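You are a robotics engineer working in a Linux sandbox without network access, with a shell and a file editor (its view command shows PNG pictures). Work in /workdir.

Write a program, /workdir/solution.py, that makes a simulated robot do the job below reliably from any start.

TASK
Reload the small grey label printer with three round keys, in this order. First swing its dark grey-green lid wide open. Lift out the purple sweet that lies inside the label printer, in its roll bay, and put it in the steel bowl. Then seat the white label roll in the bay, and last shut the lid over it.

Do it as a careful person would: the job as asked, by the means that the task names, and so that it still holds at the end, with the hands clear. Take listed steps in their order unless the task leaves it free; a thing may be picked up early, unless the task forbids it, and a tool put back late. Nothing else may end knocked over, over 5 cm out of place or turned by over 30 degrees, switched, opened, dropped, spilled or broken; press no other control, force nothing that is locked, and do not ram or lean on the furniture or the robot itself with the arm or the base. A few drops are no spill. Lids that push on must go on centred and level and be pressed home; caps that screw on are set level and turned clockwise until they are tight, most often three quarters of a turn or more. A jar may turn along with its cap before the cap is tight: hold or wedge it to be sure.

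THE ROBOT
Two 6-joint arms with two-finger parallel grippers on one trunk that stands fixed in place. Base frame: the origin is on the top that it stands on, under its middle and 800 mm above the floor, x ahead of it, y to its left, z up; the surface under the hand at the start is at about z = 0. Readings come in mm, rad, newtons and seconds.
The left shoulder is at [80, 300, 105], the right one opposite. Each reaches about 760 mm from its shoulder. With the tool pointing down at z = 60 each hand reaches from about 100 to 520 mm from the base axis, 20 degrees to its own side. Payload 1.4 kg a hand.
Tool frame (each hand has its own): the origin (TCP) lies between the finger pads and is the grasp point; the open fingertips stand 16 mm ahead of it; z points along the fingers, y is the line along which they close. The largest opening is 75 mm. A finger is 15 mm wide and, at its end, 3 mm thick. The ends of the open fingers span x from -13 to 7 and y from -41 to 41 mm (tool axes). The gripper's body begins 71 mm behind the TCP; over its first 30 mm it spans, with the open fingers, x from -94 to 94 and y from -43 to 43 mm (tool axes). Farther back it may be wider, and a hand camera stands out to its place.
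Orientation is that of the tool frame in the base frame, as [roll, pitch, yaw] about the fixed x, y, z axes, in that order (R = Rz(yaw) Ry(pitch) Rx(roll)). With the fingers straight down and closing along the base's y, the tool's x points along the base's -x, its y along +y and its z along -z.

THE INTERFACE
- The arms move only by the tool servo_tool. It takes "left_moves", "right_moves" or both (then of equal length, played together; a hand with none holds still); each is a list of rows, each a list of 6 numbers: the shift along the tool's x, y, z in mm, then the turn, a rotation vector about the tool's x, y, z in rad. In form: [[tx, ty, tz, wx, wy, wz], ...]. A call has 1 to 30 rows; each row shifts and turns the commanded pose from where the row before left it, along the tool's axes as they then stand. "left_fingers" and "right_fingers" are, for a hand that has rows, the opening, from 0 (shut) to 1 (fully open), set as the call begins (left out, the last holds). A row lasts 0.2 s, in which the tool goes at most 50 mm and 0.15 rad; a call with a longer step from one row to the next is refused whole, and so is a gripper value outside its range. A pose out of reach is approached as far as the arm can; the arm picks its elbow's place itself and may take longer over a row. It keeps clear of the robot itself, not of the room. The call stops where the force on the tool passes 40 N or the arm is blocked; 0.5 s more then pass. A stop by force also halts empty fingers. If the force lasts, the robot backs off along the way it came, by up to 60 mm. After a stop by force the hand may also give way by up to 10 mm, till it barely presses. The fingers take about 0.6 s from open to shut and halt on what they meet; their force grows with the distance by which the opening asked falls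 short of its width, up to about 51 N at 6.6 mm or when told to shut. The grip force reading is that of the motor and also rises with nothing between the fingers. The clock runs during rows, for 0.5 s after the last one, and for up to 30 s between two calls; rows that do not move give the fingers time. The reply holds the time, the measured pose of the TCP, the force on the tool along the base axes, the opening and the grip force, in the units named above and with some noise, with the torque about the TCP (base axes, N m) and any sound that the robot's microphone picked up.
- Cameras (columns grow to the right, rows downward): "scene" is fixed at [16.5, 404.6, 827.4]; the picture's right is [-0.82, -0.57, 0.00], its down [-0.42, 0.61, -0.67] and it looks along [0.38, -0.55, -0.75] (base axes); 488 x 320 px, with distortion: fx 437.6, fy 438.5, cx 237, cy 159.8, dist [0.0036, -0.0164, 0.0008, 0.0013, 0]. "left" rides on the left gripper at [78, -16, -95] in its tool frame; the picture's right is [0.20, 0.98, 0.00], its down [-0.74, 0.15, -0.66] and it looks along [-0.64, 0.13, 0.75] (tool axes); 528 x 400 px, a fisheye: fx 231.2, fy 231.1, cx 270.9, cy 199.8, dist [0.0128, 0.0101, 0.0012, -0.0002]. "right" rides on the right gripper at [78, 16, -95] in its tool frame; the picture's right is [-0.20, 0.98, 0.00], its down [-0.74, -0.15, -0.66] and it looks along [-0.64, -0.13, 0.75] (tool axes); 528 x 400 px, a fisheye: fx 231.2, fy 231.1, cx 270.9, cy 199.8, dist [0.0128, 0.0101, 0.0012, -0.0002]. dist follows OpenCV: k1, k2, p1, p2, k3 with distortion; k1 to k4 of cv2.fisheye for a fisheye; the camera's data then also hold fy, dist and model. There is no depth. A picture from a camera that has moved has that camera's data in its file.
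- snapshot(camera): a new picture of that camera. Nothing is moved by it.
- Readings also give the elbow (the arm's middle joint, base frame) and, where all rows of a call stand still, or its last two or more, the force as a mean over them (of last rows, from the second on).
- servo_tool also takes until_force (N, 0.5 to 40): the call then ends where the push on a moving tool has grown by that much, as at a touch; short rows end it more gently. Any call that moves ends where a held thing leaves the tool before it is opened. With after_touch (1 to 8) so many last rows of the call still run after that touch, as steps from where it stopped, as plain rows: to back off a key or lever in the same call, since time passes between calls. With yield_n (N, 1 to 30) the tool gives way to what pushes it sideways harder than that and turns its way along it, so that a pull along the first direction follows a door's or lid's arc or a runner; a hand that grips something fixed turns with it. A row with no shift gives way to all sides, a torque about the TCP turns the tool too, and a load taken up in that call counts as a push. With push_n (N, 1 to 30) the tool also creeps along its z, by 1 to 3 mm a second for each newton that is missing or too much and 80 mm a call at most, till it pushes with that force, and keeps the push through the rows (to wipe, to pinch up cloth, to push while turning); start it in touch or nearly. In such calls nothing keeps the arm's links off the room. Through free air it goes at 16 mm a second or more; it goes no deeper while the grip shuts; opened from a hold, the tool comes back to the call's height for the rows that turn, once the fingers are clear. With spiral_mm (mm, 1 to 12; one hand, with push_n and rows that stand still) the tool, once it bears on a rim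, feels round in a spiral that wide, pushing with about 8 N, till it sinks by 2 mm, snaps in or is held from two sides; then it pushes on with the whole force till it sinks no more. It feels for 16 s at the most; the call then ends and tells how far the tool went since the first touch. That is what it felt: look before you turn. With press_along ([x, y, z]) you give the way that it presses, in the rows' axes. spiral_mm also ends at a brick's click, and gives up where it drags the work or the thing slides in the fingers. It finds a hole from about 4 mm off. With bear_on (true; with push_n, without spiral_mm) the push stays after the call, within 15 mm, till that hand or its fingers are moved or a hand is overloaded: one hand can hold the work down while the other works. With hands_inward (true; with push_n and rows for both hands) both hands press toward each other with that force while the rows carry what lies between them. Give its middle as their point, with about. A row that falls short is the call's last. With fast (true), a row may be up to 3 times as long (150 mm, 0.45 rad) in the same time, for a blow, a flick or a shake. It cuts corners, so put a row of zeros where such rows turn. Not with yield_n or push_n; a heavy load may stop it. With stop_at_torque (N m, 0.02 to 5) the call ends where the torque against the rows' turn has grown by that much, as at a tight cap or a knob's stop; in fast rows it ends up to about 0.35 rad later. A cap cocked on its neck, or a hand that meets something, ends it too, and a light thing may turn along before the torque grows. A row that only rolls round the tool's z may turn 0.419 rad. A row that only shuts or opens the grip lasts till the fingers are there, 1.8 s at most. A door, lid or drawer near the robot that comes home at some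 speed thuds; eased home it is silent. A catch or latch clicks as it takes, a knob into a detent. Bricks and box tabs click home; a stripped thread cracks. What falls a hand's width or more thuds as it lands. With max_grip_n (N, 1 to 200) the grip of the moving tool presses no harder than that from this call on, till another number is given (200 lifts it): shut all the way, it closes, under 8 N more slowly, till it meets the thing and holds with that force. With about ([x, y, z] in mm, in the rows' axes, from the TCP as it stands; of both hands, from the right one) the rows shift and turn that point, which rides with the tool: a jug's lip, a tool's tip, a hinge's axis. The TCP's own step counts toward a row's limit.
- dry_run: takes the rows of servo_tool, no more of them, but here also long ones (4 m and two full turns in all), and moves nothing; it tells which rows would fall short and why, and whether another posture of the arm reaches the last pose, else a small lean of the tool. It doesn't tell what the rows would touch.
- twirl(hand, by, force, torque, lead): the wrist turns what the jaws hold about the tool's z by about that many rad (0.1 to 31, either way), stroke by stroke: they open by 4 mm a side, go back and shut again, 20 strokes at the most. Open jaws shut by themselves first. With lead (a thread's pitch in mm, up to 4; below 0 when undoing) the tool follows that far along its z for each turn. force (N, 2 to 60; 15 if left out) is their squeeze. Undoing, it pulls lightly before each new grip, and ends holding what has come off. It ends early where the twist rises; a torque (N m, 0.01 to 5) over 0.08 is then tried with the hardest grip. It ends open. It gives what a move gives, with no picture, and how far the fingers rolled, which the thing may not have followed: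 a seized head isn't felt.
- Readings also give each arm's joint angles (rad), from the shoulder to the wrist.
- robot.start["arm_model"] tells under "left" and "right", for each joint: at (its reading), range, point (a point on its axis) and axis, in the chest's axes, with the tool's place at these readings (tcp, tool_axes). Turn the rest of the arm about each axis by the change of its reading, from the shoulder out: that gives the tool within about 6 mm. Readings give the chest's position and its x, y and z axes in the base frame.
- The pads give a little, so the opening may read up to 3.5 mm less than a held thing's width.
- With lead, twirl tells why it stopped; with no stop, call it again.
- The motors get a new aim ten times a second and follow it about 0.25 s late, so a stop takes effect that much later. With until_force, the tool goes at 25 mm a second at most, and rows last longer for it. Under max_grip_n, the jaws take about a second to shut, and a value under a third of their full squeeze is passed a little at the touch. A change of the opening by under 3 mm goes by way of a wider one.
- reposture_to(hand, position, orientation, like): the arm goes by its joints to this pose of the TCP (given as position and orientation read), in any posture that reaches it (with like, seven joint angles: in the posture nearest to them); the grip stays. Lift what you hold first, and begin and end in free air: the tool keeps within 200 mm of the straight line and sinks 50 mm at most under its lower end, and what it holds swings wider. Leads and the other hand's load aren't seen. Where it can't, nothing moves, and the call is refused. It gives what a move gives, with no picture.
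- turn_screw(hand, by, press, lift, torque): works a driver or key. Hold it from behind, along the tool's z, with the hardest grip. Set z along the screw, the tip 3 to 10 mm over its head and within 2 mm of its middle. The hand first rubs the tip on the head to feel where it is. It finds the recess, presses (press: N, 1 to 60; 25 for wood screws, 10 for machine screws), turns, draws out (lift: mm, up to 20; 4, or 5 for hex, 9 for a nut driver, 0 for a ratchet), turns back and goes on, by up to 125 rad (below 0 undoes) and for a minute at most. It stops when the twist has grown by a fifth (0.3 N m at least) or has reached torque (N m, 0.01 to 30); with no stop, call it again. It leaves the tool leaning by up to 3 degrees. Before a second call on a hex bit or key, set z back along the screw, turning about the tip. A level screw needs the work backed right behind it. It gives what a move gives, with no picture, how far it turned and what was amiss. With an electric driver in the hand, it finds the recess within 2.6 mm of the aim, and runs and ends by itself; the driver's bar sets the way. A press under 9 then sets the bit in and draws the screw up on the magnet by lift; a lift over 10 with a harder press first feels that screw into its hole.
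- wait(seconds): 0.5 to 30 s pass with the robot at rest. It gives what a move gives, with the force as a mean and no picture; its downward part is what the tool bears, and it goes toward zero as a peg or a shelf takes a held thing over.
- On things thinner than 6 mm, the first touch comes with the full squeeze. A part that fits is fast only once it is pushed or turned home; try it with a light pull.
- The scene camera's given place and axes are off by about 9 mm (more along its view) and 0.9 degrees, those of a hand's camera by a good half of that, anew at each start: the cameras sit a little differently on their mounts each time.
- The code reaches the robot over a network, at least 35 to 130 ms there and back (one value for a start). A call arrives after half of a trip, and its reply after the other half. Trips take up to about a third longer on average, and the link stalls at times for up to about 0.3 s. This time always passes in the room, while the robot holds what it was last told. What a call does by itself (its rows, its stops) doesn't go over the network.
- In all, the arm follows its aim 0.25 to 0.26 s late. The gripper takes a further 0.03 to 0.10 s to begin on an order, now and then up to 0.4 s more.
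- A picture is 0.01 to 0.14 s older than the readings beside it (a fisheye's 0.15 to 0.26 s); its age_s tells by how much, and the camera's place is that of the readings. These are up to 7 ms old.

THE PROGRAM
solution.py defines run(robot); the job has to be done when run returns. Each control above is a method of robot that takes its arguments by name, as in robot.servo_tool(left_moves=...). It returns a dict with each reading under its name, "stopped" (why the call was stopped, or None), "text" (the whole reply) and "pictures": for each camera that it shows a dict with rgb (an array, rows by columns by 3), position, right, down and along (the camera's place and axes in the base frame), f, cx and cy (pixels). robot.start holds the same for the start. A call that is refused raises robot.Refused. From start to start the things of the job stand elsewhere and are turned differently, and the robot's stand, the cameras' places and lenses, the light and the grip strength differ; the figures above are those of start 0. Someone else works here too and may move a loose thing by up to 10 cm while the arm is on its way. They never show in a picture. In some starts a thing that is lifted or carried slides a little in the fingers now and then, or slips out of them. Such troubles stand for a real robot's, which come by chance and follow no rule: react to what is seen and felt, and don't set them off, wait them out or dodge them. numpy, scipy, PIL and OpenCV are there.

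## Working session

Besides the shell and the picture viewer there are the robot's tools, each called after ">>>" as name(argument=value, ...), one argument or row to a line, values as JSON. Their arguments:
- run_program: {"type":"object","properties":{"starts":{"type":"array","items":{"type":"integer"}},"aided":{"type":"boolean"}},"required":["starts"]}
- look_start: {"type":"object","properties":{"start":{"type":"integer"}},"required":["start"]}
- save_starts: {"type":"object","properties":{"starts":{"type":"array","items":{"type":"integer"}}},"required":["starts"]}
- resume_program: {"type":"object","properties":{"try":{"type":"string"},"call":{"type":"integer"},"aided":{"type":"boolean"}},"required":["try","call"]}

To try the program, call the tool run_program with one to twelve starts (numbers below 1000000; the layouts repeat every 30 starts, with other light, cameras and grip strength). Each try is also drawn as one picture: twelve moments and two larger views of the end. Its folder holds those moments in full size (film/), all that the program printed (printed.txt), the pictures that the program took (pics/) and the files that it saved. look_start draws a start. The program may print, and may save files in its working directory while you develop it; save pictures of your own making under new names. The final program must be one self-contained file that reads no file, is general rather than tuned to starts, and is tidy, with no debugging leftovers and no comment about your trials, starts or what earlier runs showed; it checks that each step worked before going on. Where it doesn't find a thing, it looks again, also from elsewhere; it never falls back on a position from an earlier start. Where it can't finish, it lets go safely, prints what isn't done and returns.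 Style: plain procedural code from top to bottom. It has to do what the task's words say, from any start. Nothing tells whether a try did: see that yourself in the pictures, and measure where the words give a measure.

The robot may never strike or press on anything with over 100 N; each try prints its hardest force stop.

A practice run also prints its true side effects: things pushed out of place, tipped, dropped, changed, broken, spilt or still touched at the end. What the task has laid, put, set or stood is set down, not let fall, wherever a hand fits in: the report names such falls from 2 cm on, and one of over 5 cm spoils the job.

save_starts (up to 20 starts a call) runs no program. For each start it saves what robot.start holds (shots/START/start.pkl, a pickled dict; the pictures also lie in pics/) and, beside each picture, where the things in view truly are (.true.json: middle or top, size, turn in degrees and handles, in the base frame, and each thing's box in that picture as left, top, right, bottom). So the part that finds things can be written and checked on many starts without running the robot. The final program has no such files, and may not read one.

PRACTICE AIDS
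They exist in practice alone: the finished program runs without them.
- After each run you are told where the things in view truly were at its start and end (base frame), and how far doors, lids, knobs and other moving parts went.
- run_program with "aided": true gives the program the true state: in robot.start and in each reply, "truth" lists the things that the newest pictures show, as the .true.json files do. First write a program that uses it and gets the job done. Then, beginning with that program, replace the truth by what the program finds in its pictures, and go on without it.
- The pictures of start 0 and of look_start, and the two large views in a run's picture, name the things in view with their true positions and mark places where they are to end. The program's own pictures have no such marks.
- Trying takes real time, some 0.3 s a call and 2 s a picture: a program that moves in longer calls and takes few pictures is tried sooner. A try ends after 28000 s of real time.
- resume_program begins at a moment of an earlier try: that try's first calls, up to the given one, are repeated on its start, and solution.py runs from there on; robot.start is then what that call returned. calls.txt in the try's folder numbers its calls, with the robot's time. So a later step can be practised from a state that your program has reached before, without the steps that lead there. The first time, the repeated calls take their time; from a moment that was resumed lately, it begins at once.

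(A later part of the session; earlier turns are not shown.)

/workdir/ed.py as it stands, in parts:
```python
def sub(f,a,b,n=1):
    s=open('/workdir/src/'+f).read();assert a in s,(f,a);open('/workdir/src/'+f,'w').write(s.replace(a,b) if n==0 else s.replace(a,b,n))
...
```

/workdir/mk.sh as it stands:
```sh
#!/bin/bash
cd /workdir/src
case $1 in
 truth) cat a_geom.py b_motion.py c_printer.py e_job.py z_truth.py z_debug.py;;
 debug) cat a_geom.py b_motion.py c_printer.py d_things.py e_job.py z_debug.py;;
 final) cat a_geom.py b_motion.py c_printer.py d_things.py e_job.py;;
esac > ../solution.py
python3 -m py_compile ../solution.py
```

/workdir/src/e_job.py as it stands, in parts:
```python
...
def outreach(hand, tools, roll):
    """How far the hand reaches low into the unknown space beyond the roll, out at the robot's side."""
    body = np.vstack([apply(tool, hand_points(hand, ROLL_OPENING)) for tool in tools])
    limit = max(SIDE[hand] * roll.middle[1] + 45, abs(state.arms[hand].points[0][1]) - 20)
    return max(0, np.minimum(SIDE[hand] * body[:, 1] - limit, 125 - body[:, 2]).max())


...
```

```bash
cd /workdir && head -c 29000 src/e_job.py
```

```text
# ---------------------------------------------------------------- looking about

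def sweep_points(hand, distances, turns, height):
    foot = state.arms[hand].points[0] * (1, 1, 0)
    return [foot + rotation(Z_AXIS, -SIDE[hand] * turn) @ (distance, 0, height)
            for distance in distances for turn in turns]


def look_at_printer(hand, lids):
    """Find the printer anew, with its lid at one of these angles; if need be from other sides, or with the other hand."""
    others = [other for other in HANDS if other != hand]
    for looking, turn in product([hand, *others], (0, 25, -25)):
        use(looking)
        if face(looking, apply(printer_frame(), (0, 10, 88)), 115, [turn]) and see_printer(take_view(looking), lids):
            use(hand)
            return
        lids = list(dict.fromkeys([*lids, 0, LID_WIDE]))
    raise Stuck("the printer can't be made out")


def find_printer():
    for hand in HANDS:
        for point in sweep_points(hand, (370, 480), (50, 25, 75, 0), 88):
            if face(hand, point, 130):
                view = take_view(hand)
                calibrate_mount(view)
                if see_printer(view):
                    return hand
        park(hand)
    raise Stuck("the printer wasn't found")


def calibrate(hand):
    """Look at the printer from several sides, so that this arm's errors become known."""
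    good = 0
    for turn, lean in ((0, 0), (-35, -20), (35, 20), (-15, 10), (15, -10), (0, 0)):
        if good < 3 and face(hand, apply(printer_frame(), (0, 10, 88)), 115, [turn], lean):
            view = take_view(hand)
            calibrate_mount(view)
            good += see_printer(view)
    if good < 2:
        raise Stuck(f"the {hand} hand's camera doesn't make out the printer")


def use(hand):
    """Get the other hand out of the way."""
    if state.busy not in (None, hand):
        park(state.busy)
    state.busy = hand


def hands_for(point):
    """Both hands, the nearer one first."""
    return sorted(HANDS, key=lambda hand: np.linalg.norm(point - state.arms[hand].points[0]))


def sightings(find, looks):
    """Look from one place after the other, and yield each hand that sees the thing, with the thing."""
    for hand, point, distance, turn in looks:
        use(hand)
        if face(hand, point, distance, [turn]):
            thing = find(take_view(hand))
            if thing is not None:
                yield hand, thing


def confirmed(find, looks, rise, distance):
    """A faint outline may be a chance match: a second look, steeply from above, has to show it at the same place."""
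    for hand, thing in sightings(find, looks):
        for turns in ((15, -15, 45, -45), (-30, 30, 0, 60)):
            if not face(hand, thing.middle + (0, 0, rise), distance, np.multiply(turns, SIDE[hand]), 0, STEEP_TILTS):
                continue
            before, thing = thing, find(take_view(hand))
            if thing is None:
                break
            if thing.score > 0.3 and np.linalg.norm(thing.middle - before.middle) < 20:
                return thing
    return None


# ---------------------------------------------------------------- the lid

def fin_pose(side, tilt, angle, standoff=0):
    """The tool's pose for pinching the lid's fin from one side, with the lid at this angle."""
    turn = pointing(90 + 90 * side, tilt)
    corner = np.array([side * (standoff - 10), FIN_Y, LID_TOP + 2 + standoff / 5])
    return printer_frame() @ lid_frame(angle) @ pose(corner - turn @ (7.4, 0, TIP), turn)


def fin_entry(side, tilt, angle):
    """Where the hand waits beside the fin; by an open lid, far enough out to pass its edge."""
    return fin_pose(side, tilt + angle / 12, angle, 55 + angle / 4)


def plan_swing(opening):
    """The hand, side and tilt with which the arm can follow the lid's arc, and the arc's end."""
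    plans = []
    for hand, side, tilt in product(HANDS, (1, -1), range(55, 82, 2)):
        for end in range(LID_WIDE, LID_OPEN, -3) if opening else [0]:
            arc = [fin_pose(side, tilt, angle) for angle in np.linspace(state.lid, end, 5)]
            margin = reach_margin(hand, [fin_entry(side, tilt, state.lid), *arc, fin_entry(side, tilt, end)])
            if margin > 0.025:
                plans.append((end + 100 * min(margin, 0.08) - tilt / 5, hand, side, tilt, end))
                break
    return max(plans)[1:] if plans else None


def check_lid(hand):
    """Find the printer and its lid's angle anew; from beside its fin a shut lid shows only its edge."""
    lids = [state.lid, 0] if state.lid > 5 else [0]
    doubt_printer(2, 1)
    if state.lid < 45 or not see_printer(take_view(hand), lids):
        look_at_printer(hand, lids)


def reach_fin(opening):
    """Bring a hand beside the fin, and return the plan for the swing."""
    for _ in range(5):
        plan = plan_swing(opening)
        if plan is None:
            raise Stuck("the lid's arc is out of reach")
        hand, side, tilt, _ = plan
        use(hand)
        set_fingers(hand, 30)
        entry = fin_entry(side, tilt, state.lid)
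        if state.lid > 45:
            travel(hand, entry)
        check_lid(hand)
        if np.abs(gap(fin_entry(side, tilt, state.lid), entry)).max() < 10:
            if np.abs(gap(tool_now(hand), entry)).max() < 10 or travel(hand, entry):
                return plan
    raise Stuck("the lid's fin can't be reached")


def swing_lid(opening):
    hand, side, tilt, end = reach_fin(opening)
    start = state.lid
    near, grip = fin_pose(side, tilt, start, 25), fin_pose(side, tilt, start)
    if slide(hand, [fin_entry(side, tilt, start), near]) and settle(hand, near) and slide(hand, [grip], 8):
        settle(hand, grip, 1.5, 1, 4)
        set_fingers(hand, 0, 30)
        if 2.5 < width(hand) < 9:
            eased = (1 - np.cos(np.linspace(0, np.pi, 28)[1:])) / 2
            arcs = [start + (max(end, 9) - start) * eased] + ([] if opening else [np.linspace(9, 0.5, 24)])
            for arc in arcs:
                slide(hand, [fin_pose(side, tilt, angle) for angle in arc], turn=8)
            held = inverse(printer_frame()) @ tool_now(hand)
            state.lid = max(0, -heading(held[1:3, 1] * -side))
        set_fingers(hand, 30)
    slide(hand, [fin_pose(side, tilt, state.lid, 25), fin_entry(side, tilt, state.lid)])
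    check_lid(hand)


def open_lid():
    for _ in range(4):
        if state.lid < LID_OPEN:
            swing_lid(True)
    if state.lid < LID_OPEN:
        raise Stuck("the lid doesn't stay open")


def shut_lid():
    for _ in range(4):
        if state.lid > 2:
            swing_lid(False)
    if state.lid > 2:
        raise Stuck("the lid doesn't shut")


# ---------------------------------------------------------------- picking up

def go_to_best(hand, choices, opening, plenty):
    """Of (cost, way) pairs, travel to the first pose of the way with the most room that can be followed."""
    ranked = []
    for cost, way in choices:
        between = [nudge(end, gap(start, end) / 3) for start, end in zip(way, way[1:])]
        space = hand_room(hand, way + between, opening)
        if space > 1:
            ranked.append((cost - min(space, plenty), len(ranked), way))
    tried = 0
    for _, _, way in sorted(ranked):
        if tried < 40 and reach_margin(hand, way) > 0.04:
            tried += 1
            inward = pose(rotation(Z_AXIS, bearing(hand, way[-1][:3, 3])) @ (-7, 0, -3)) @ way[-1]
            if travel(hand, way[0], [*way[1:], inward], 25 if len(state.load[hand]) else 40):
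                return way
    return None


def approach(hand, thing, find, ways, opening):
    """Go to where the best way to a thing begins, and return that way, set right by a new look; or None."""
    use(hand)
    set_fingers(hand, opening)
    for _ in range(4):
        way = go_to_best(hand, ways(hand, thing), opening, 12)
        if way is None:
            return None
        view = take_view(hand)
        if on_printer(thing.middle):
            doubt_printer(1, 0.5)
            see_printer(view)
        seen, before = find(view), thing_frame(thing)
        if seen is None or np.linalg.norm(seen.middle - thing.middle) > 30:
            return None
        thing.middle, thing.yaw, thing.view = seen.middle, thing.yaw + wrapped(seen.yaw - thing.yaw, 180), view
        change = gap(thing_frame(thing), before)
        if np.linalg.norm(change[:3]) < 8 and abs(change[5]) < 6:
            return [thing_frame(thing) @ inverse(before) @ tool for tool in way]
    return None


def pick_up(hand, thing, way, size, force):
    """Grip a thing at the end of this way and lift it. Returns its pose in the tool's frame, or None."""
    (above, grasp), opening = way, width(hand)
    near = backed(grasp, 28)
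    if slide(hand, [above, near]) and settle(hand, near) and slide(hand, [grasp], 8):
        settle(hand, grasp, 1.2, 1, 4)
        set_fingers(hand, 0, force)
        if size - 8 < width(hand) < size + 6:
            held = inverse(tool_now(hand)) @ thing_frame(thing)
            held[1, 3] = 0
            state.origin[hand] = grasp
            state.load[hand] = apply(held, list(product((-30, 0, 30), (-size / 2, size / 2), (-size / 2, size / 2))))
            slide(hand, [backed(grasp, 5, 12), backed(grasp, 60, 15)], 10)
            if holds(hand, size):
                return held
    let_go(hand, opening)
    slide(hand, [above])
    return None


def put_back(hand):
    """Set down what the hand holds where it was taken."""
    origin = state.origin[hand]
    if origin is not None and width(hand) > 12 and travel(hand, backed(origin, 60, 15), step=25):
        slide(hand, [backed(origin, 5, 12), origin], 8)
        let_go(hand, width(hand) + 12)
        slide(hand, [backed(origin, 70)])


def holds(hand, size):
    return width(hand) > size - 8


def let_go(hand, opening):
    set_fingers(hand, opening)
    state.load[hand], state.origin[hand] = np.zeros((0, 3)), None


def on_printer(point):
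    x, y, _ = apply(inverse(printer_frame()), point)
    return abs(x) < 62 and abs(y) < 112


# ---------------------------------------------------------------- the sweet

def locate_bowl(hints=()):
    looks = [(state.bowl_hand, point + (0, 0, 40), 190, 0) for point in hints]
    for distance, hand in product((450, 330), HANDS):
        looks += [(hand, point, 190, 0) for point in sweep_points(hand, (distance,), (15, 40, 0), 40)]
    bowl = confirmed(find_bowl, looks, 50, 130)
    if bowl is None:
        raise Stuck("the bowl wasn't found")
    state.bowl = bowl.middle


def locate_sweet(hand, lost_at):
    bay = apply(printer_frame(), (0, BAY_MIDDLE, 50))
    front = wrapped(state.estimate[32] + 90 - bearing(hand, bay))
    looks = [(hand, bay, 115, np.clip(front + turn, -60, 60)) for turn in (0, 30)]
    around = [(hand, point, 170, 0) for point in sweep_points(hand, (350, 220, 450), (30, 55, 5, 80), 0)]
    under = [(hand, lost_at * (1, 1, 0), 170, 0)] if lost_at is not None else []
    looks = looks[:1] + under + looks[1:] + [(hand, state.bowl + (0, 0, 10), 140, 0)] + around
    return next(sightings(find_sweet, looks), (hand, None))[1]


def sweet_ways(hand, sweet):
    """Ways to pinch the sweet across its width, each with a cost. Its edges are thin, so the pinch has to be
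    square and deep; the fingertips keep off the ribs."""
    choices = []
    tips = [(x, side * (SWEET_OPENING / 2 + 3), z) for x, z in ((-13, 8), (-7, TIP), (0, TIP), (7.5, TIP))
            for side in (-1, 1)]
    for flip, skew, ahead, tilt, lean in product((0, 180), range(-15, 16, 5), (1, 3, 5), range(5, 45, 3), (0, -8, 8)):
        yaw = sweet.yaw + flip + skew
        if abs(wrapped(yaw - bearing(hand, sweet.middle))) < 110:
            tip = sweet.middle + rotation(Z_AXIS, yaw)[:, 0] * ahead
            tip[2] = max(2, tip[2] - 6.5) + 7 * np.sin(np.radians(tilt))
            grasp = backed(pose(tip, pointing(yaw, tilt, lean)), TIP)
            to_ribs = min(box_room(apply(inverse(printer_frame()) @ grasp, tips), *rib) for rib in RIBS)
            cost = abs(skew) / 5 + abs(ahead - 4) / 2 + 2 * abs(lean) + abs(tilt - 22) / 10 + 3 * max(0, 4 - to_ribs)
            choices.append((cost, [backed(grasp, 70), grasp]))
    return choices


def in_bowl(sweet):
    return np.linalg.norm((sweet.middle - state.bowl)[:2]) < BOWL_RADIUS - 25


def bowl_ways(hand, held):
    """Ways to lay the sweet, nearly flat, on the middle of the bowl's floor."""
    choices = []
    upright = rotation(Z_AXIS, -heading(-held[0, :3])) @ held[:3, :3].T
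    for turn, tilt in product((0, -20, 20, -40, 40), (0, 5, -5, 10, 15, 20, 25)):
        axes = rotation(Z_AXIS, bearing(hand, state.bowl) + turn) @ rotation(Y_AXIS, -tilt) @ upright
        middle = np.r_[state.bowl[:2], BOWL_FLOOR + SWEET_HEIGHT / 2 + 4 + abs(tilt) / 3 + state.bowl[2] / 2]
        place = pose(middle - axes @ held[:3, 3], axes)
        choices.append((abs(turn) / 20 + abs(tilt) / 4, [backed(place, 40, 60), place]))
    return choices


def put_in_bowl(hand, held):
    for _ in range(4):
        way = go_to_best(hand, bowl_ways(hand, held), SWEET_WIDTH, 15)
        if not holds(hand, SWEET_WIDTH):
            return False
        bowl = None if way is None else find_bowl(take_view(hand))
        if bowl is None or np.linalg.norm(bowl.middle - state.bowl) > 18:
            locate_bowl([state.bowl])
            continue
        above, place = (pose((bowl.middle - state.bowl) * (1, 1, 0.5)) @ tool for tool in way)
        near, state.bowl = backed(place, 0, 15), bowl.middle
        if slide(hand, [above, near]) and settle(hand, near, 1.5) and slide(hand, [place], 5):
            let_go(hand, 40)
            slide(hand, [near, above])
            return True
        slide(hand, [above])
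    if holds(hand, SWEET_WIDTH):
        raise Stuck("the bowl can't be reached")
    return False


def move_sweet():
    hand, lost_at = state.bowl_hand, None
    sweet = locate_sweet(hand, lost_at)
    for _ in range(8):
        if sweet is None:
            raise Stuck("the sweet wasn't found")
        if in_bowl(sweet):
            return
        way = approach(hand, sweet, find_sweet, sweet_ways, SWEET_OPENING)
        held = None if way is None else pick_up(hand, sweet, way, SWEET_WIDTH, 18)
        placed = held is not None and put_in_bowl(hand, held)
        sweet = find_sweet(take_view(hand)) if placed else None
        if sweet is None:
            lost_at = tool_now(hand)[:3, 3]
            let_go(hand, FULL_OPENING)
            sweet = locate_sweet(hand, lost_at)
    if sweet is None or not in_bowl(sweet):
        raise Stuck("the sweet can't be carried")


# ---------------------------------------------------------------- the roll

def locate_roll(hints):
    looks = [(hands_for(point)[0], point * (1, 1, 0), 150, 0) for point in hints]
    hands = sorted(HANDS, key=lambda hand: hand == state.bowl_hand)
    for hand, distance in product(hands, (230, 370)):
        looks += [(hand, point, 165, 0) for point in sweep_points(hand, (distance,), (35, 75, 0), 0)]
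    for hand, distance in product(hands, (300, 200, 400, 500)):
        looks += [(hand, point, 125, 15 * SIDE[hand]) for point in sweep_points(hand, (distance,), (20, 55, 0, 90), 0)]
    return confirmed(find_roll, looks, 0, 100)


def outreach(hand, tools, roll):
    """How far the hand reaches low into the unknown space beyond the roll, out at the robot's side."""
    body = np.vstack([apply(tool, hand_points(hand, ROLL_OPENING)) for tool in tools])
    limit = max(SIDE[hand] * roll.middle[1] + 45, abs(state.arms[hand].points[0][1]) - 20)
    return max(0, np.minimum(SIDE[hand] * body[:, 1] - limit, 125 - body[:, 2]).max())


def roll_ways(hand, roll):
    """Ways to grip the roll across its axis, each with a cost."""
    choices = []
    for flip, tilt, lean in product((0, 180), range(-10, 40, 5), range(-30, 31, 10)):
        if abs(wrapped(roll.yaw + flip - bearing(hand, roll.middle))) < 115:
            grasp = backed(pose(roll.middle, pointing(roll.yaw + flip, tilt, lean)), 6.5)
            cost = abs(tilt - 15) / 5 + max(0, 5 - tilt) + abs(lean) / 6 + outreach(hand, [grasp], roll) / 2
            choices.append((cost, [backed(grasp, 70), grasp]))
    return choices


def freeing_ways(hand, roll):
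    """Ways to come down off the roll's freer end, clear of the cord over it, to slide in and grip that end,
    and to draw the roll out from under the cord. The fingers push the cord aside as little as they can."""
    choices, body, places = [], hand_points(hand, FREEING_OPENING), cord_pixels(roll.view)
    cord_points = np.vstack([at_height(roll.view, places, 2 * ROLL_RADIUS + rise) for rise in (2, 12, 22)])
    grip, off_end = X_AXIS * (ROLL_LENGTH / 2 - 6), X_AXIS * (ROLL_LENGTH / 2 + 13)
    for end in (0, 180):
        frame = thing_frame(roll) @ pose(turn=rotation(Z_AXIS, end))
        cord = apply(inverse(frame), cord_points) * (1, 1, 0)
        cord = cord[np.linalg.norm(cord, axis=1) < np.linalg.norm(cord, axis=1).min() + 50]
        normal = np.r_[np.linalg.eigh(np.cov(cord[:, :2].T))[1][:, 0], 0]
        normal *= np.sign(normal[0])
        covered, edge = np.percentile(cord @ normal, (50, 98))
        draw = normal * (edge + 25 + np.abs(normal) @ (ROLL_LENGTH / 2, ROLL_RADIUS, 0))
        if room(apply(frame, [draw + (along, 0, 10) for along in (-30, 0, 30)])) < ROLL_RADIUS + 9:
            continue
        for yaw, tilt, lean in product((0, 180), range(-10, 50, 5), range(-20, 21, 10)):
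            tool = backed(pose(turn=pointing(yaw, tilt, lean)), 9.5)
            points = apply(tool, body)
            overlap = edge - (points[(points[:, 2] > 10) & (points[:, 2] < 45)] @ normal).min()
            entry = off_end + normal * max(0, overlap + 5 - normal @ off_end)
            stations = entry + (0, 0, 70), entry, off_end, grip, grip + draw, grip + draw + (0, 0, 70)
            way = [frame @ pose(station) @ tool for station in stations]
            push = max(0, overlap - normal @ grip)
            if hand_room(hand, way, FREEING_OPENING) > 8:
                choices.append(((covered + push + outreach(hand, way, roll)) / 2 + abs(lean) / 10, way))
    return choices


def free_roll(hand, roll):
    way = approach(hand, roll, find_roll, freeing_ways, FREEING_OPENING)
    if way is None:
        return
    above, entry, off_end, grasp, drawn, clear = way
    near, way_out = backed(entry, 0, 25), [above]
    if slide(hand, [above, near]) and settle(hand, near):
        way_out = [off_end, entry, above]
        if slide(hand, [entry, off_end, grasp], 6):
            settle(hand, grasp, 1.2, 1, 4)
            set_fingers(hand, 0, 25)
            if holds(hand, 2 * ROLL_RADIUS):
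                slide(hand, [backed(grasp, 0, 2), backed(drawn, 0, 2), drawn], 5)
                way_out = [drawn, clear]
            set_fingers(hand, FREEING_OPENING)
    slide(hand, way_out, 10)


def in_bay(roll):
    x, y, z = apply(inverse(printer_frame()), roll.middle)
    return (abs(x) < 25 and abs(y - BAY_MIDDLE) < 9 and abs(z - BAY_FLOOR - ROLL_RADIUS) < 6
            and abs(wrapped(roll.yaw - state.estimate[32], 180)) < 12)


def bay_ways(held):
    """Ways to lower the roll, level and across the printer, between the bay's ribs."""
    choices = []
    level = np.degrees(np.arctan(held[2, 0] / -held[0, 0]))
    for yaw, extra, swing, lean in product((0, 180), (0, 4, 8, 12, 16, 20), (0, 10, 20), (0, -8, 8)):
        way = []
        for rise, tilt in ((70, extra + swing), (35, extra + swing / 2), (0.5 + extra / 2, extra)):
            axes = pointing(yaw, level + tilt, lean)
            middle = np.array([0, BAY_MIDDLE, BAY_FLOOR + ROLL_RADIUS + rise])
            way.append(printer_frame() @ pose(middle - axes @ held[:3, 3], axes))
        choices.append((extra + swing / 5 + abs(lean) / 4, way))
    return choices


def put_in_bay(hand, held):
    for _ in range(5):
        way = go_to_best(hand, bay_ways(held), 54, 12)
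        if not holds(hand, 2 * ROLL_RADIUS):
            return False
        view, before, was_held = take_view(hand), printer_frame(), held
        doubt_printer(1, 0.5)
        if not see_printer(view):
            way = None
            look_at_printer(hand, [state.lid, 0])
        if state.lid < LID_OPEN:
            put_back(hand)
            break
        held = roll_in_hand(view, held)
        moved = np.r_[gap(printer_frame(), before), gap(held, was_held)]
        if way is not None and np.abs(moved).max() < 4:
            above, lower, seat = (printer_frame() @ inverse(before) @ tool for tool in way)
            if slide(hand, [above, lower], 10) and settle(hand, lower) and slide(hand, [seat], 6):
                let_go(hand, 54)
                state.seated = True
                slide(hand, [lower, above])
                return True
            slide(hand, [lower, above])
    if holds(hand, 2 * ROLL_RADIUS):
        raise Stuck("the bay can't be reached")
    return False


def seat_roll():
    roll = locate_roll([])
    for attempt in range(10):
        if roll is None:
            raise Stuck("the roll wasn't found")
        if in_bay(roll):
            return
        open_lid()
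        hand, placed = hands_for(roll.middle)[attempt % 4 == 3], False
        way = None if under_cord(roll) else approach(hand, roll, find_roll, roll_ways, ROLL_OPENING)
        if under_cord(roll):
            free_roll(hand, roll)
        elif way is not None:
            held = pick_up(hand, roll, way, 2 * ROLL_RADIUS, 25)
            placed = held is not None and put_in_bay(hand, held)
        hints = [tool_now(hand)[:3, 3], roll.middle]
        roll = find_roll(take_view(hand)) if placed else None
        if roll is None or not in_bay(roll):
            let_go(hand, FULL_OPENING)
            look_at_printer(hand, [state.lid, 0])
            roll = locate_roll(hints)
    if roll is None or not in_bay(roll):
        raise Stuck("the roll can't be seated")


# ---------------------------------------------------------------- the job

def begin(robot):
    state.robot, state.reply = robot, robot.start
    state.arms = {hand: arm_model(robot.start, hand) for hand in HANDS}
    state.estimate, state.doubt = np.zeros(33), np.diag(np.array(ARM_DOUBT * 2 + [0] * 3) ** 2)
    state.command = {hand: read_tool(hand) for hand in HANDS}
    state.lead = {hand: np.zeros(6) for hand in HANDS}
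    state.load = {hand: np.zeros((0, 3)) for hand in HANDS}
    state.origin = {hand: None for hand in HANDS}
    state.lid = state.bowl = state.bowl_hand = state.busy = None
    state.seated = False


def survey():
    for hand in HANDS:
        park(hand)
    state.busy = find_printer()
    calibrate(state.busy)
    others = [hand for hand in HANDS if hand != state.busy]
    locate_bowl()
    state.bowl_hand = hands_for(state.bowl)[0]
    use(others[0])
    calibrate(others[0])


def run(robot):
    begin(robot)
    steps = [("find the printer and the bowl", survey), ("open the lid", open_lid),
             ("put the sweet in the bowl", move_sweet), ("seat the roll", seat_roll), ("shut the lid", shut_lid)]
    try:
        while steps:
            steps[0][1]()
            steps.pop(0)
        print("Done: the sweet is in the bowl, the roll is seated and the lid is shut.")
    except (Stuck, robot.Refused) as reason:
        print(f"Stopped: {reason}. Not done: {'; '.join(name for name, _ in steps)}.")
    for hand in HANDS:
        put_back(hand)
        park(hand)
```

```bash
cd /workdir && cat t8.py ed.py src/z_debug.py lib.py
```

```text
exec(open('t5.py').read().split('for v in views')[0])
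for run,n,mid,yaw in pickle.load(open('cordcases.pkl','rb')):
    v=[v for v in views([run[5:]]) if v.n==n][0];restore(v)
    roll=SimpleNamespace(middle=mid,yaw=yaw,view=v);ranked=[];t0=time.time()
    for cost,way in freeing_ways(v.hand,roll):
        between = [nudge(end, gap(start, end) / 3) for start, end in zip(way, way[1:])]
        sp=hand_room(v.hand,way+between,FREEING_OPENING)
        if sp>1:ranked.append((cost-min(sp,12),len(ranked),sp,cost,way))
    k=0
    for c,_,sp,cost,way in sorted(ranked):
        m=reach_margin(v.hand,way)
        if m>.04:
            g=way[3];print(v.name,round(c,1),round(sp,1),g[:3,3]-mid,'tilt %.0f lean %.0f'%(np.degrees(np.arcsin(-g[2,0])),np.degrees(g[2,1])),'head',round(heading(-g[:3,0])),'out',round(outreach(v.hand,way,roll),1),round(m,2),'%.1fs'%(time.time()-t0));k+=1
            if k==1:
                im,f=plan_view(v,roll.middle,52,75)
                for t,col,op in zip(way[1:],((255,0,0),(255,255,0),(0,0,255),(255,0,255)),(52,52,52,43)):
                    P=apply(t,hand_points(v.hand,op));P=P[(P[:,2]>30)&(P[:,2]<62)];dots(im,f(P),col,1,3)
                ims.append(im)
            if k>1:break
save(ims,4)
def sub(f,a,b,n=1):
    s=open('/workdir/src/'+f).read();assert a in s,(f,a);open('/workdir/src/'+f,'w').write(s.replace(a,b) if n==0 else s.replace(a,b,n))
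def between(f,a,b,new):
    s=open('/workdir/src/'+f).read();i=s.index(a);j=s.index(b,i) if b else len(s);open('/workdir/src/'+f,'w').write(s[:i]+new+s[j:])


import pickle,time,sys,traceback
np.set_printoptions(precision=1,suppress=True,linewidth=200)
TRUTH={};VIEWS=[];LOGF=open('log.txt','w')
def log(*a):print(*a,file=LOGF,flush=True)
def _note(r):
    for t in r.get('truth',[]):TRUTH[t['name']]=t
def _f(r):
    if isinstance(r,SimpleNamespace):return ' '.join('%s=%s'%(k,np.round(v,1)) for k,v in vars(r).items() if k in('middle','yaw'))+(' s%.2f'%r.score if hasattr(r,'score') else '')+(' CORD' if getattr(r,'cord',None) is not None else '')
    if isinstance(r,np.ndarray) and r.shape==(4,4):return 'P%s z%s'%(r[:3,3],(r[:3,2]*100).round())
    if isinstance(r,list):return '[%d %s]'%(len(r),_f(r[-1]) if r and isinstance(r[-1],np.ndarray) else '')
    if callable(r):return r.__name__
    return str(np.round(r,1)) if isinstance(r,(float,np.ndarray)) else str(r)[:100]
def take_view(hand):
    r=state.robot.snapshot(camera=hand);_note(r);v=make_view(hand,r['pictures'][hand]);v.truth=r.get('truth',[])
    v.by=[f.name for f in traceback.extract_stack()[-8:-1] if f.name!='w'];v.n=len(VIEWS);v.clock=state.reply['clock'];v.load=len(state.load[hand])
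    v.st=SimpleNamespace(lid=state.lid,bowl=state.bowl,seated=state.seated,estimate=state.estimate.copy(),doubt=state.doubt.copy())
    VIEWS.append(v);log('  view',v.n,hand,v.by[-3:],'t',v.clock,'lid true',TRUTH.get('lid of the label printer',{}).get('now'));return v
def _wrap(name,extra=None,args=True):
    f=globals()[name]
    def w(*a,**k):
        t=time.process_time();r=f(*a,**k);log(name,*([_f(x) for x in a if not hasattr(x,'rgb')] if args else ()),'->',_f(r),extra(*a) if extra else '','(%.1fs)'%(time.process_time()-t) if time.process_time()-t>1 else '');return r
    w.__name__=name;globals()[name]=w
def _mv(hand,*a):
    r=state.reply;ex=[l for l in r['text'].split('\n') if not l.startswith(('clock','left_','right_','chest','stops so')) and 'allow a turn' not in l]
    return 't%.1f e%s F%s w%.1f/%.0f %s'%(r['clock'],gap(read_tool(hand),nudge(state.command[hand],-state.lead[hand])),np.round(r[hand+'_ft_force']),width(hand),r[hand+'_finger_force'],ex or '')
for _n in('slide','settle','travel','set_fingers'):_wrap(_n,_mv)
_wrap('see_printer',lambda v,*a:'%.2f n%d lid %.1f (%.2f n%d) %s'%(v.fit.share,v.fit.count,v.fit.lid,v.fit.lid_share,v.fit.lid_count,state.estimate[30:]) if hasattr(v,'fit') else '',False)
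def _tr(name):
    def f(v,*a):
        t=TRUTH.get(name);p=TRUTH.get('label printer')
        if not t or not p:return ''
        return 'TRUE %s %s'%(apply(printer_frame()@inverse(pose([*p['centre'][:2],0],rotation(Z_AXIS,p['yaw']))),t['centre']),t['yaw'])
    return f
for _n,_t in(('find_sweet','purple sweet'),('find_bowl','steel mixing bowl'),('find_roll','label roll')):_wrap(_n,_tr(_t),False)
for _n in('plan_swing','roll_in_hand','go_to_best','pick_up','free_roll','under_cord'):_wrap(_n,None,False)
_run=run
def run(robot):
    _note(robot.start)
    try:_run(robot)
    except Exception:log(traceback.format_exc());print(traceback.format_exc()[-600:])
    log(state.estimate[:30].reshape(2,15))
    pickle.dump((state.arms,state.estimate,[{k:x for k,x in vars(v).items() if k not in('grey','free')} for v in VIEWS]),open('views.pkl','wb'))
import pickle,time,sys,glob,os
for f in ['a_geom','b_motion','c_printer','d_things','e_job']:
    if os.path.exists(f'src/{f}.py'):exec(open(f'src/{f}.py').read())
np.set_printoptions(precision=1,suppress=True,linewidth=170)
def load(run):
    if not os.path.isdir(run):run=sorted(glob.glob('runs/%s*'%run))[-1]
    state.arms,state.estimate,V=pickle.load(open(run+'/views.pkl','rb'));out=[]
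    state.lid=state.bowl=None;state.seated=False
    for v in V:
        v=SimpleNamespace(**v);g=cv2.GaussianBlur(v.rgb.astype(np.float32).mean(2),(0,0),0.7);v.grey=g/np.percentile(g,75);v.held=getattr(v,'held',[]);v.free=free_pixels(v,v.held);v.run=run;out.append(v)
    return out
def restore(v):
    for k,x in vars(v.st).items():setattr(state,k,x.copy() if hasattr(x,'copy') else x)
def arm_pts(h,q):
    F=links(h,q);return np.array([apply(f,p) for f,p in zip(F,state.arms[h].points)])
def tri(obs):
    A=np.zeros((3,3));b=np.zeros(3)
    for v,uv in obs:
        d=rays(v,uv);M=np.eye(3)-np.outer(d,d);A+=M;b+=M@v.camera[:3,3]
    return np.linalg.solve(A,b)
def big(v,s=2):return cv2.resize(((v.rgb[:310,:,::-1]/255.)**.7*255).astype(np.uint8),None,fx=s,fy=s,interpolation=cv2.INTER_CUBIC)
def dots(im,P,col,s=2,r=1):
    for p in P:cv2.circle(im,(int((p[0]+.5)*s),int((p[1]+.5)*s)),r,col,-1)
def drawfit(v,fit,s=2):
    im=big(v,s);pts,pl,N,_=visible_edges(v,fit.camera,fit.lid,v.free);m,ok=find_edges(v,pl,N,2.5);g=ok&(np.abs(((m-pl)*N).sum(1))<1.2)
    dots(im,pl[g],(0,255,0),s);dots(im,pl[~g],(0,0,255),s,2);return im
def save(ims,nc=2):
    while len(ims)%nc:ims.append(ims[0]*0)
    cv2.imwrite('m.png',np.vstack([np.hstack(ims[i:i+nc]) for i in range(0,len(ims),nc)]))
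```

```bash
cd /workdir && export OMP_NUM_THREADS=1 && cp -r src src_bak3 && python3 - <<'E'
exec(open('ed.py').read())
sub('e_job.py',"choices.append(((covered + push + outreach(hand, way, roll)) / 2 + abs(lean) / 10, way))","choices.append((covered / 5 + (push + outreach(hand, way, roll)) / 2 + abs(lean) / 10, way))")
E
python3 t8.py
```

```text
015/74:16 7.3 10.6 [-16.7  19.7   8.8] tilt -9 lean -20 head 120 out 6.2 0.42 6.9s
015/74:16 8.1 9.1 [-17.8  21.8   8.1] tilt 23 lean 20 head -66 out 4.6 0.14 7.1s
015/75:16 8.5 16.5 [-17.2 -19.1   9.4] tilt 10 lean 0 head 48 out 17.7 0.39 4.8s
015/75:16 9.0 9.8 [-20.5 -18.2   8.4] tilt 19 lean -20 head 55 out 29.2 0.45 5.0s
015/78:16 -5.0 14.1 [18.2 16.9  9.5] tilt -5 lean 0 head 43 out 0 0.06 7.3s
015/78:16 -4.8 17.6 [18.7 15.1  9.4] tilt 0 lean 10 head 43 out 0 0.1 7.5s
015/89:16 2.6 10.6 [24.4 -8.5  8.8] tilt -9 lean 20 head -9 out 0 0.21 4.1s
015/89:16 3.8 11.5 [23.6 -8.3  8.9] tilt -5 lean 20 head -10 out 0 0.33 4.2s
020/104:17 7.8 10.6 [-17.   19.5   8.8] tilt -9 lean -20 head 121 out 7.4 0.41 5.1s
020/104:17 8.7 9.1 [-18.1  21.6   8.1] tilt 23 lean 20 head -65 out 6.1 0.15 5.2s
020/105:16 8.6 17.1 [-17.4 -18.8   9.4] tilt 10 lean 0 head 47 out 17.6 0.39 4.2s
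020/105:16 8.8 9.8 [-20.8 -17.9   8.4] tilt 19 lean -20 head 54 out 28.4 0.45 4.3s
020/108:16 -4.6 17.6 [18.5 15.4  9.4] tilt 0 lean 10 head 44 out 0 0.11 6.6s
020/108:16 -4.5 12.2 [18.  17.1  9.5] tilt -5 lean 0 head 44 out 0 0.08 6.7s
020/119:16 4.7 10.6 [23.9 -9.8  8.8] tilt -9 lean 20 head -12 out 0 0.25 4.0s
020/119:16 5.8 11.5 [23.1 -9.6  8.9] tilt -5 lean 20 head -13 out 0 0.36 4.1s
```

View /workdir/m.png

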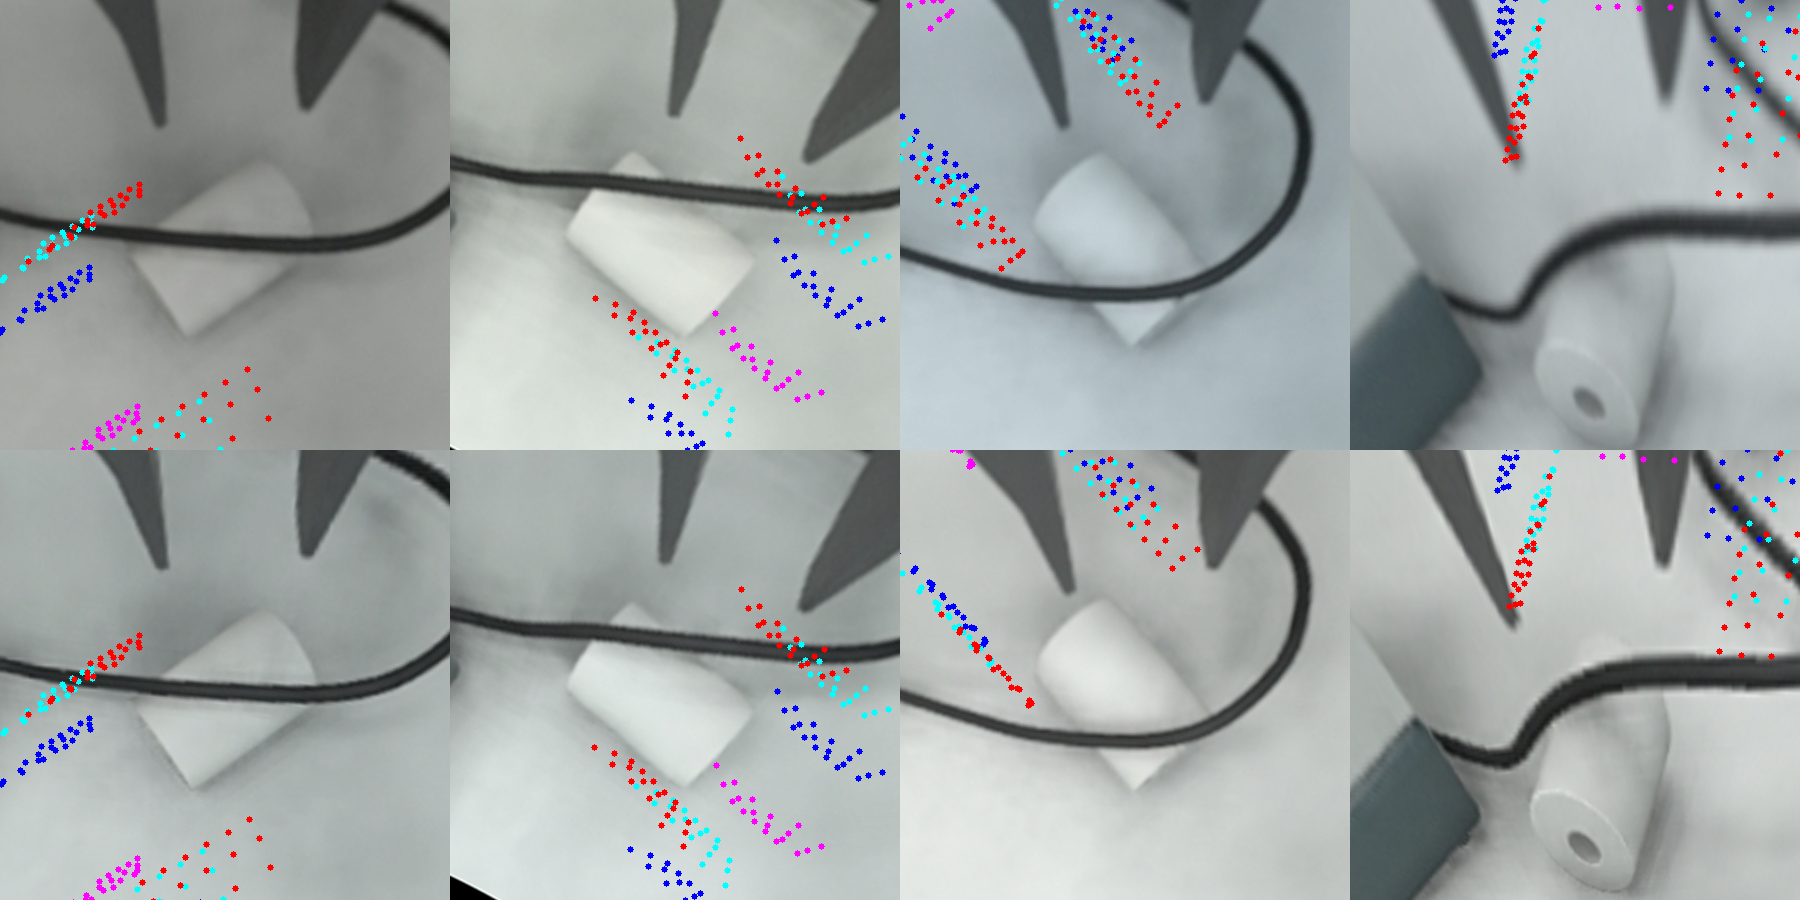

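```bash
cd /workdir && ./mk.sh debug
```

```text
(no output)
```

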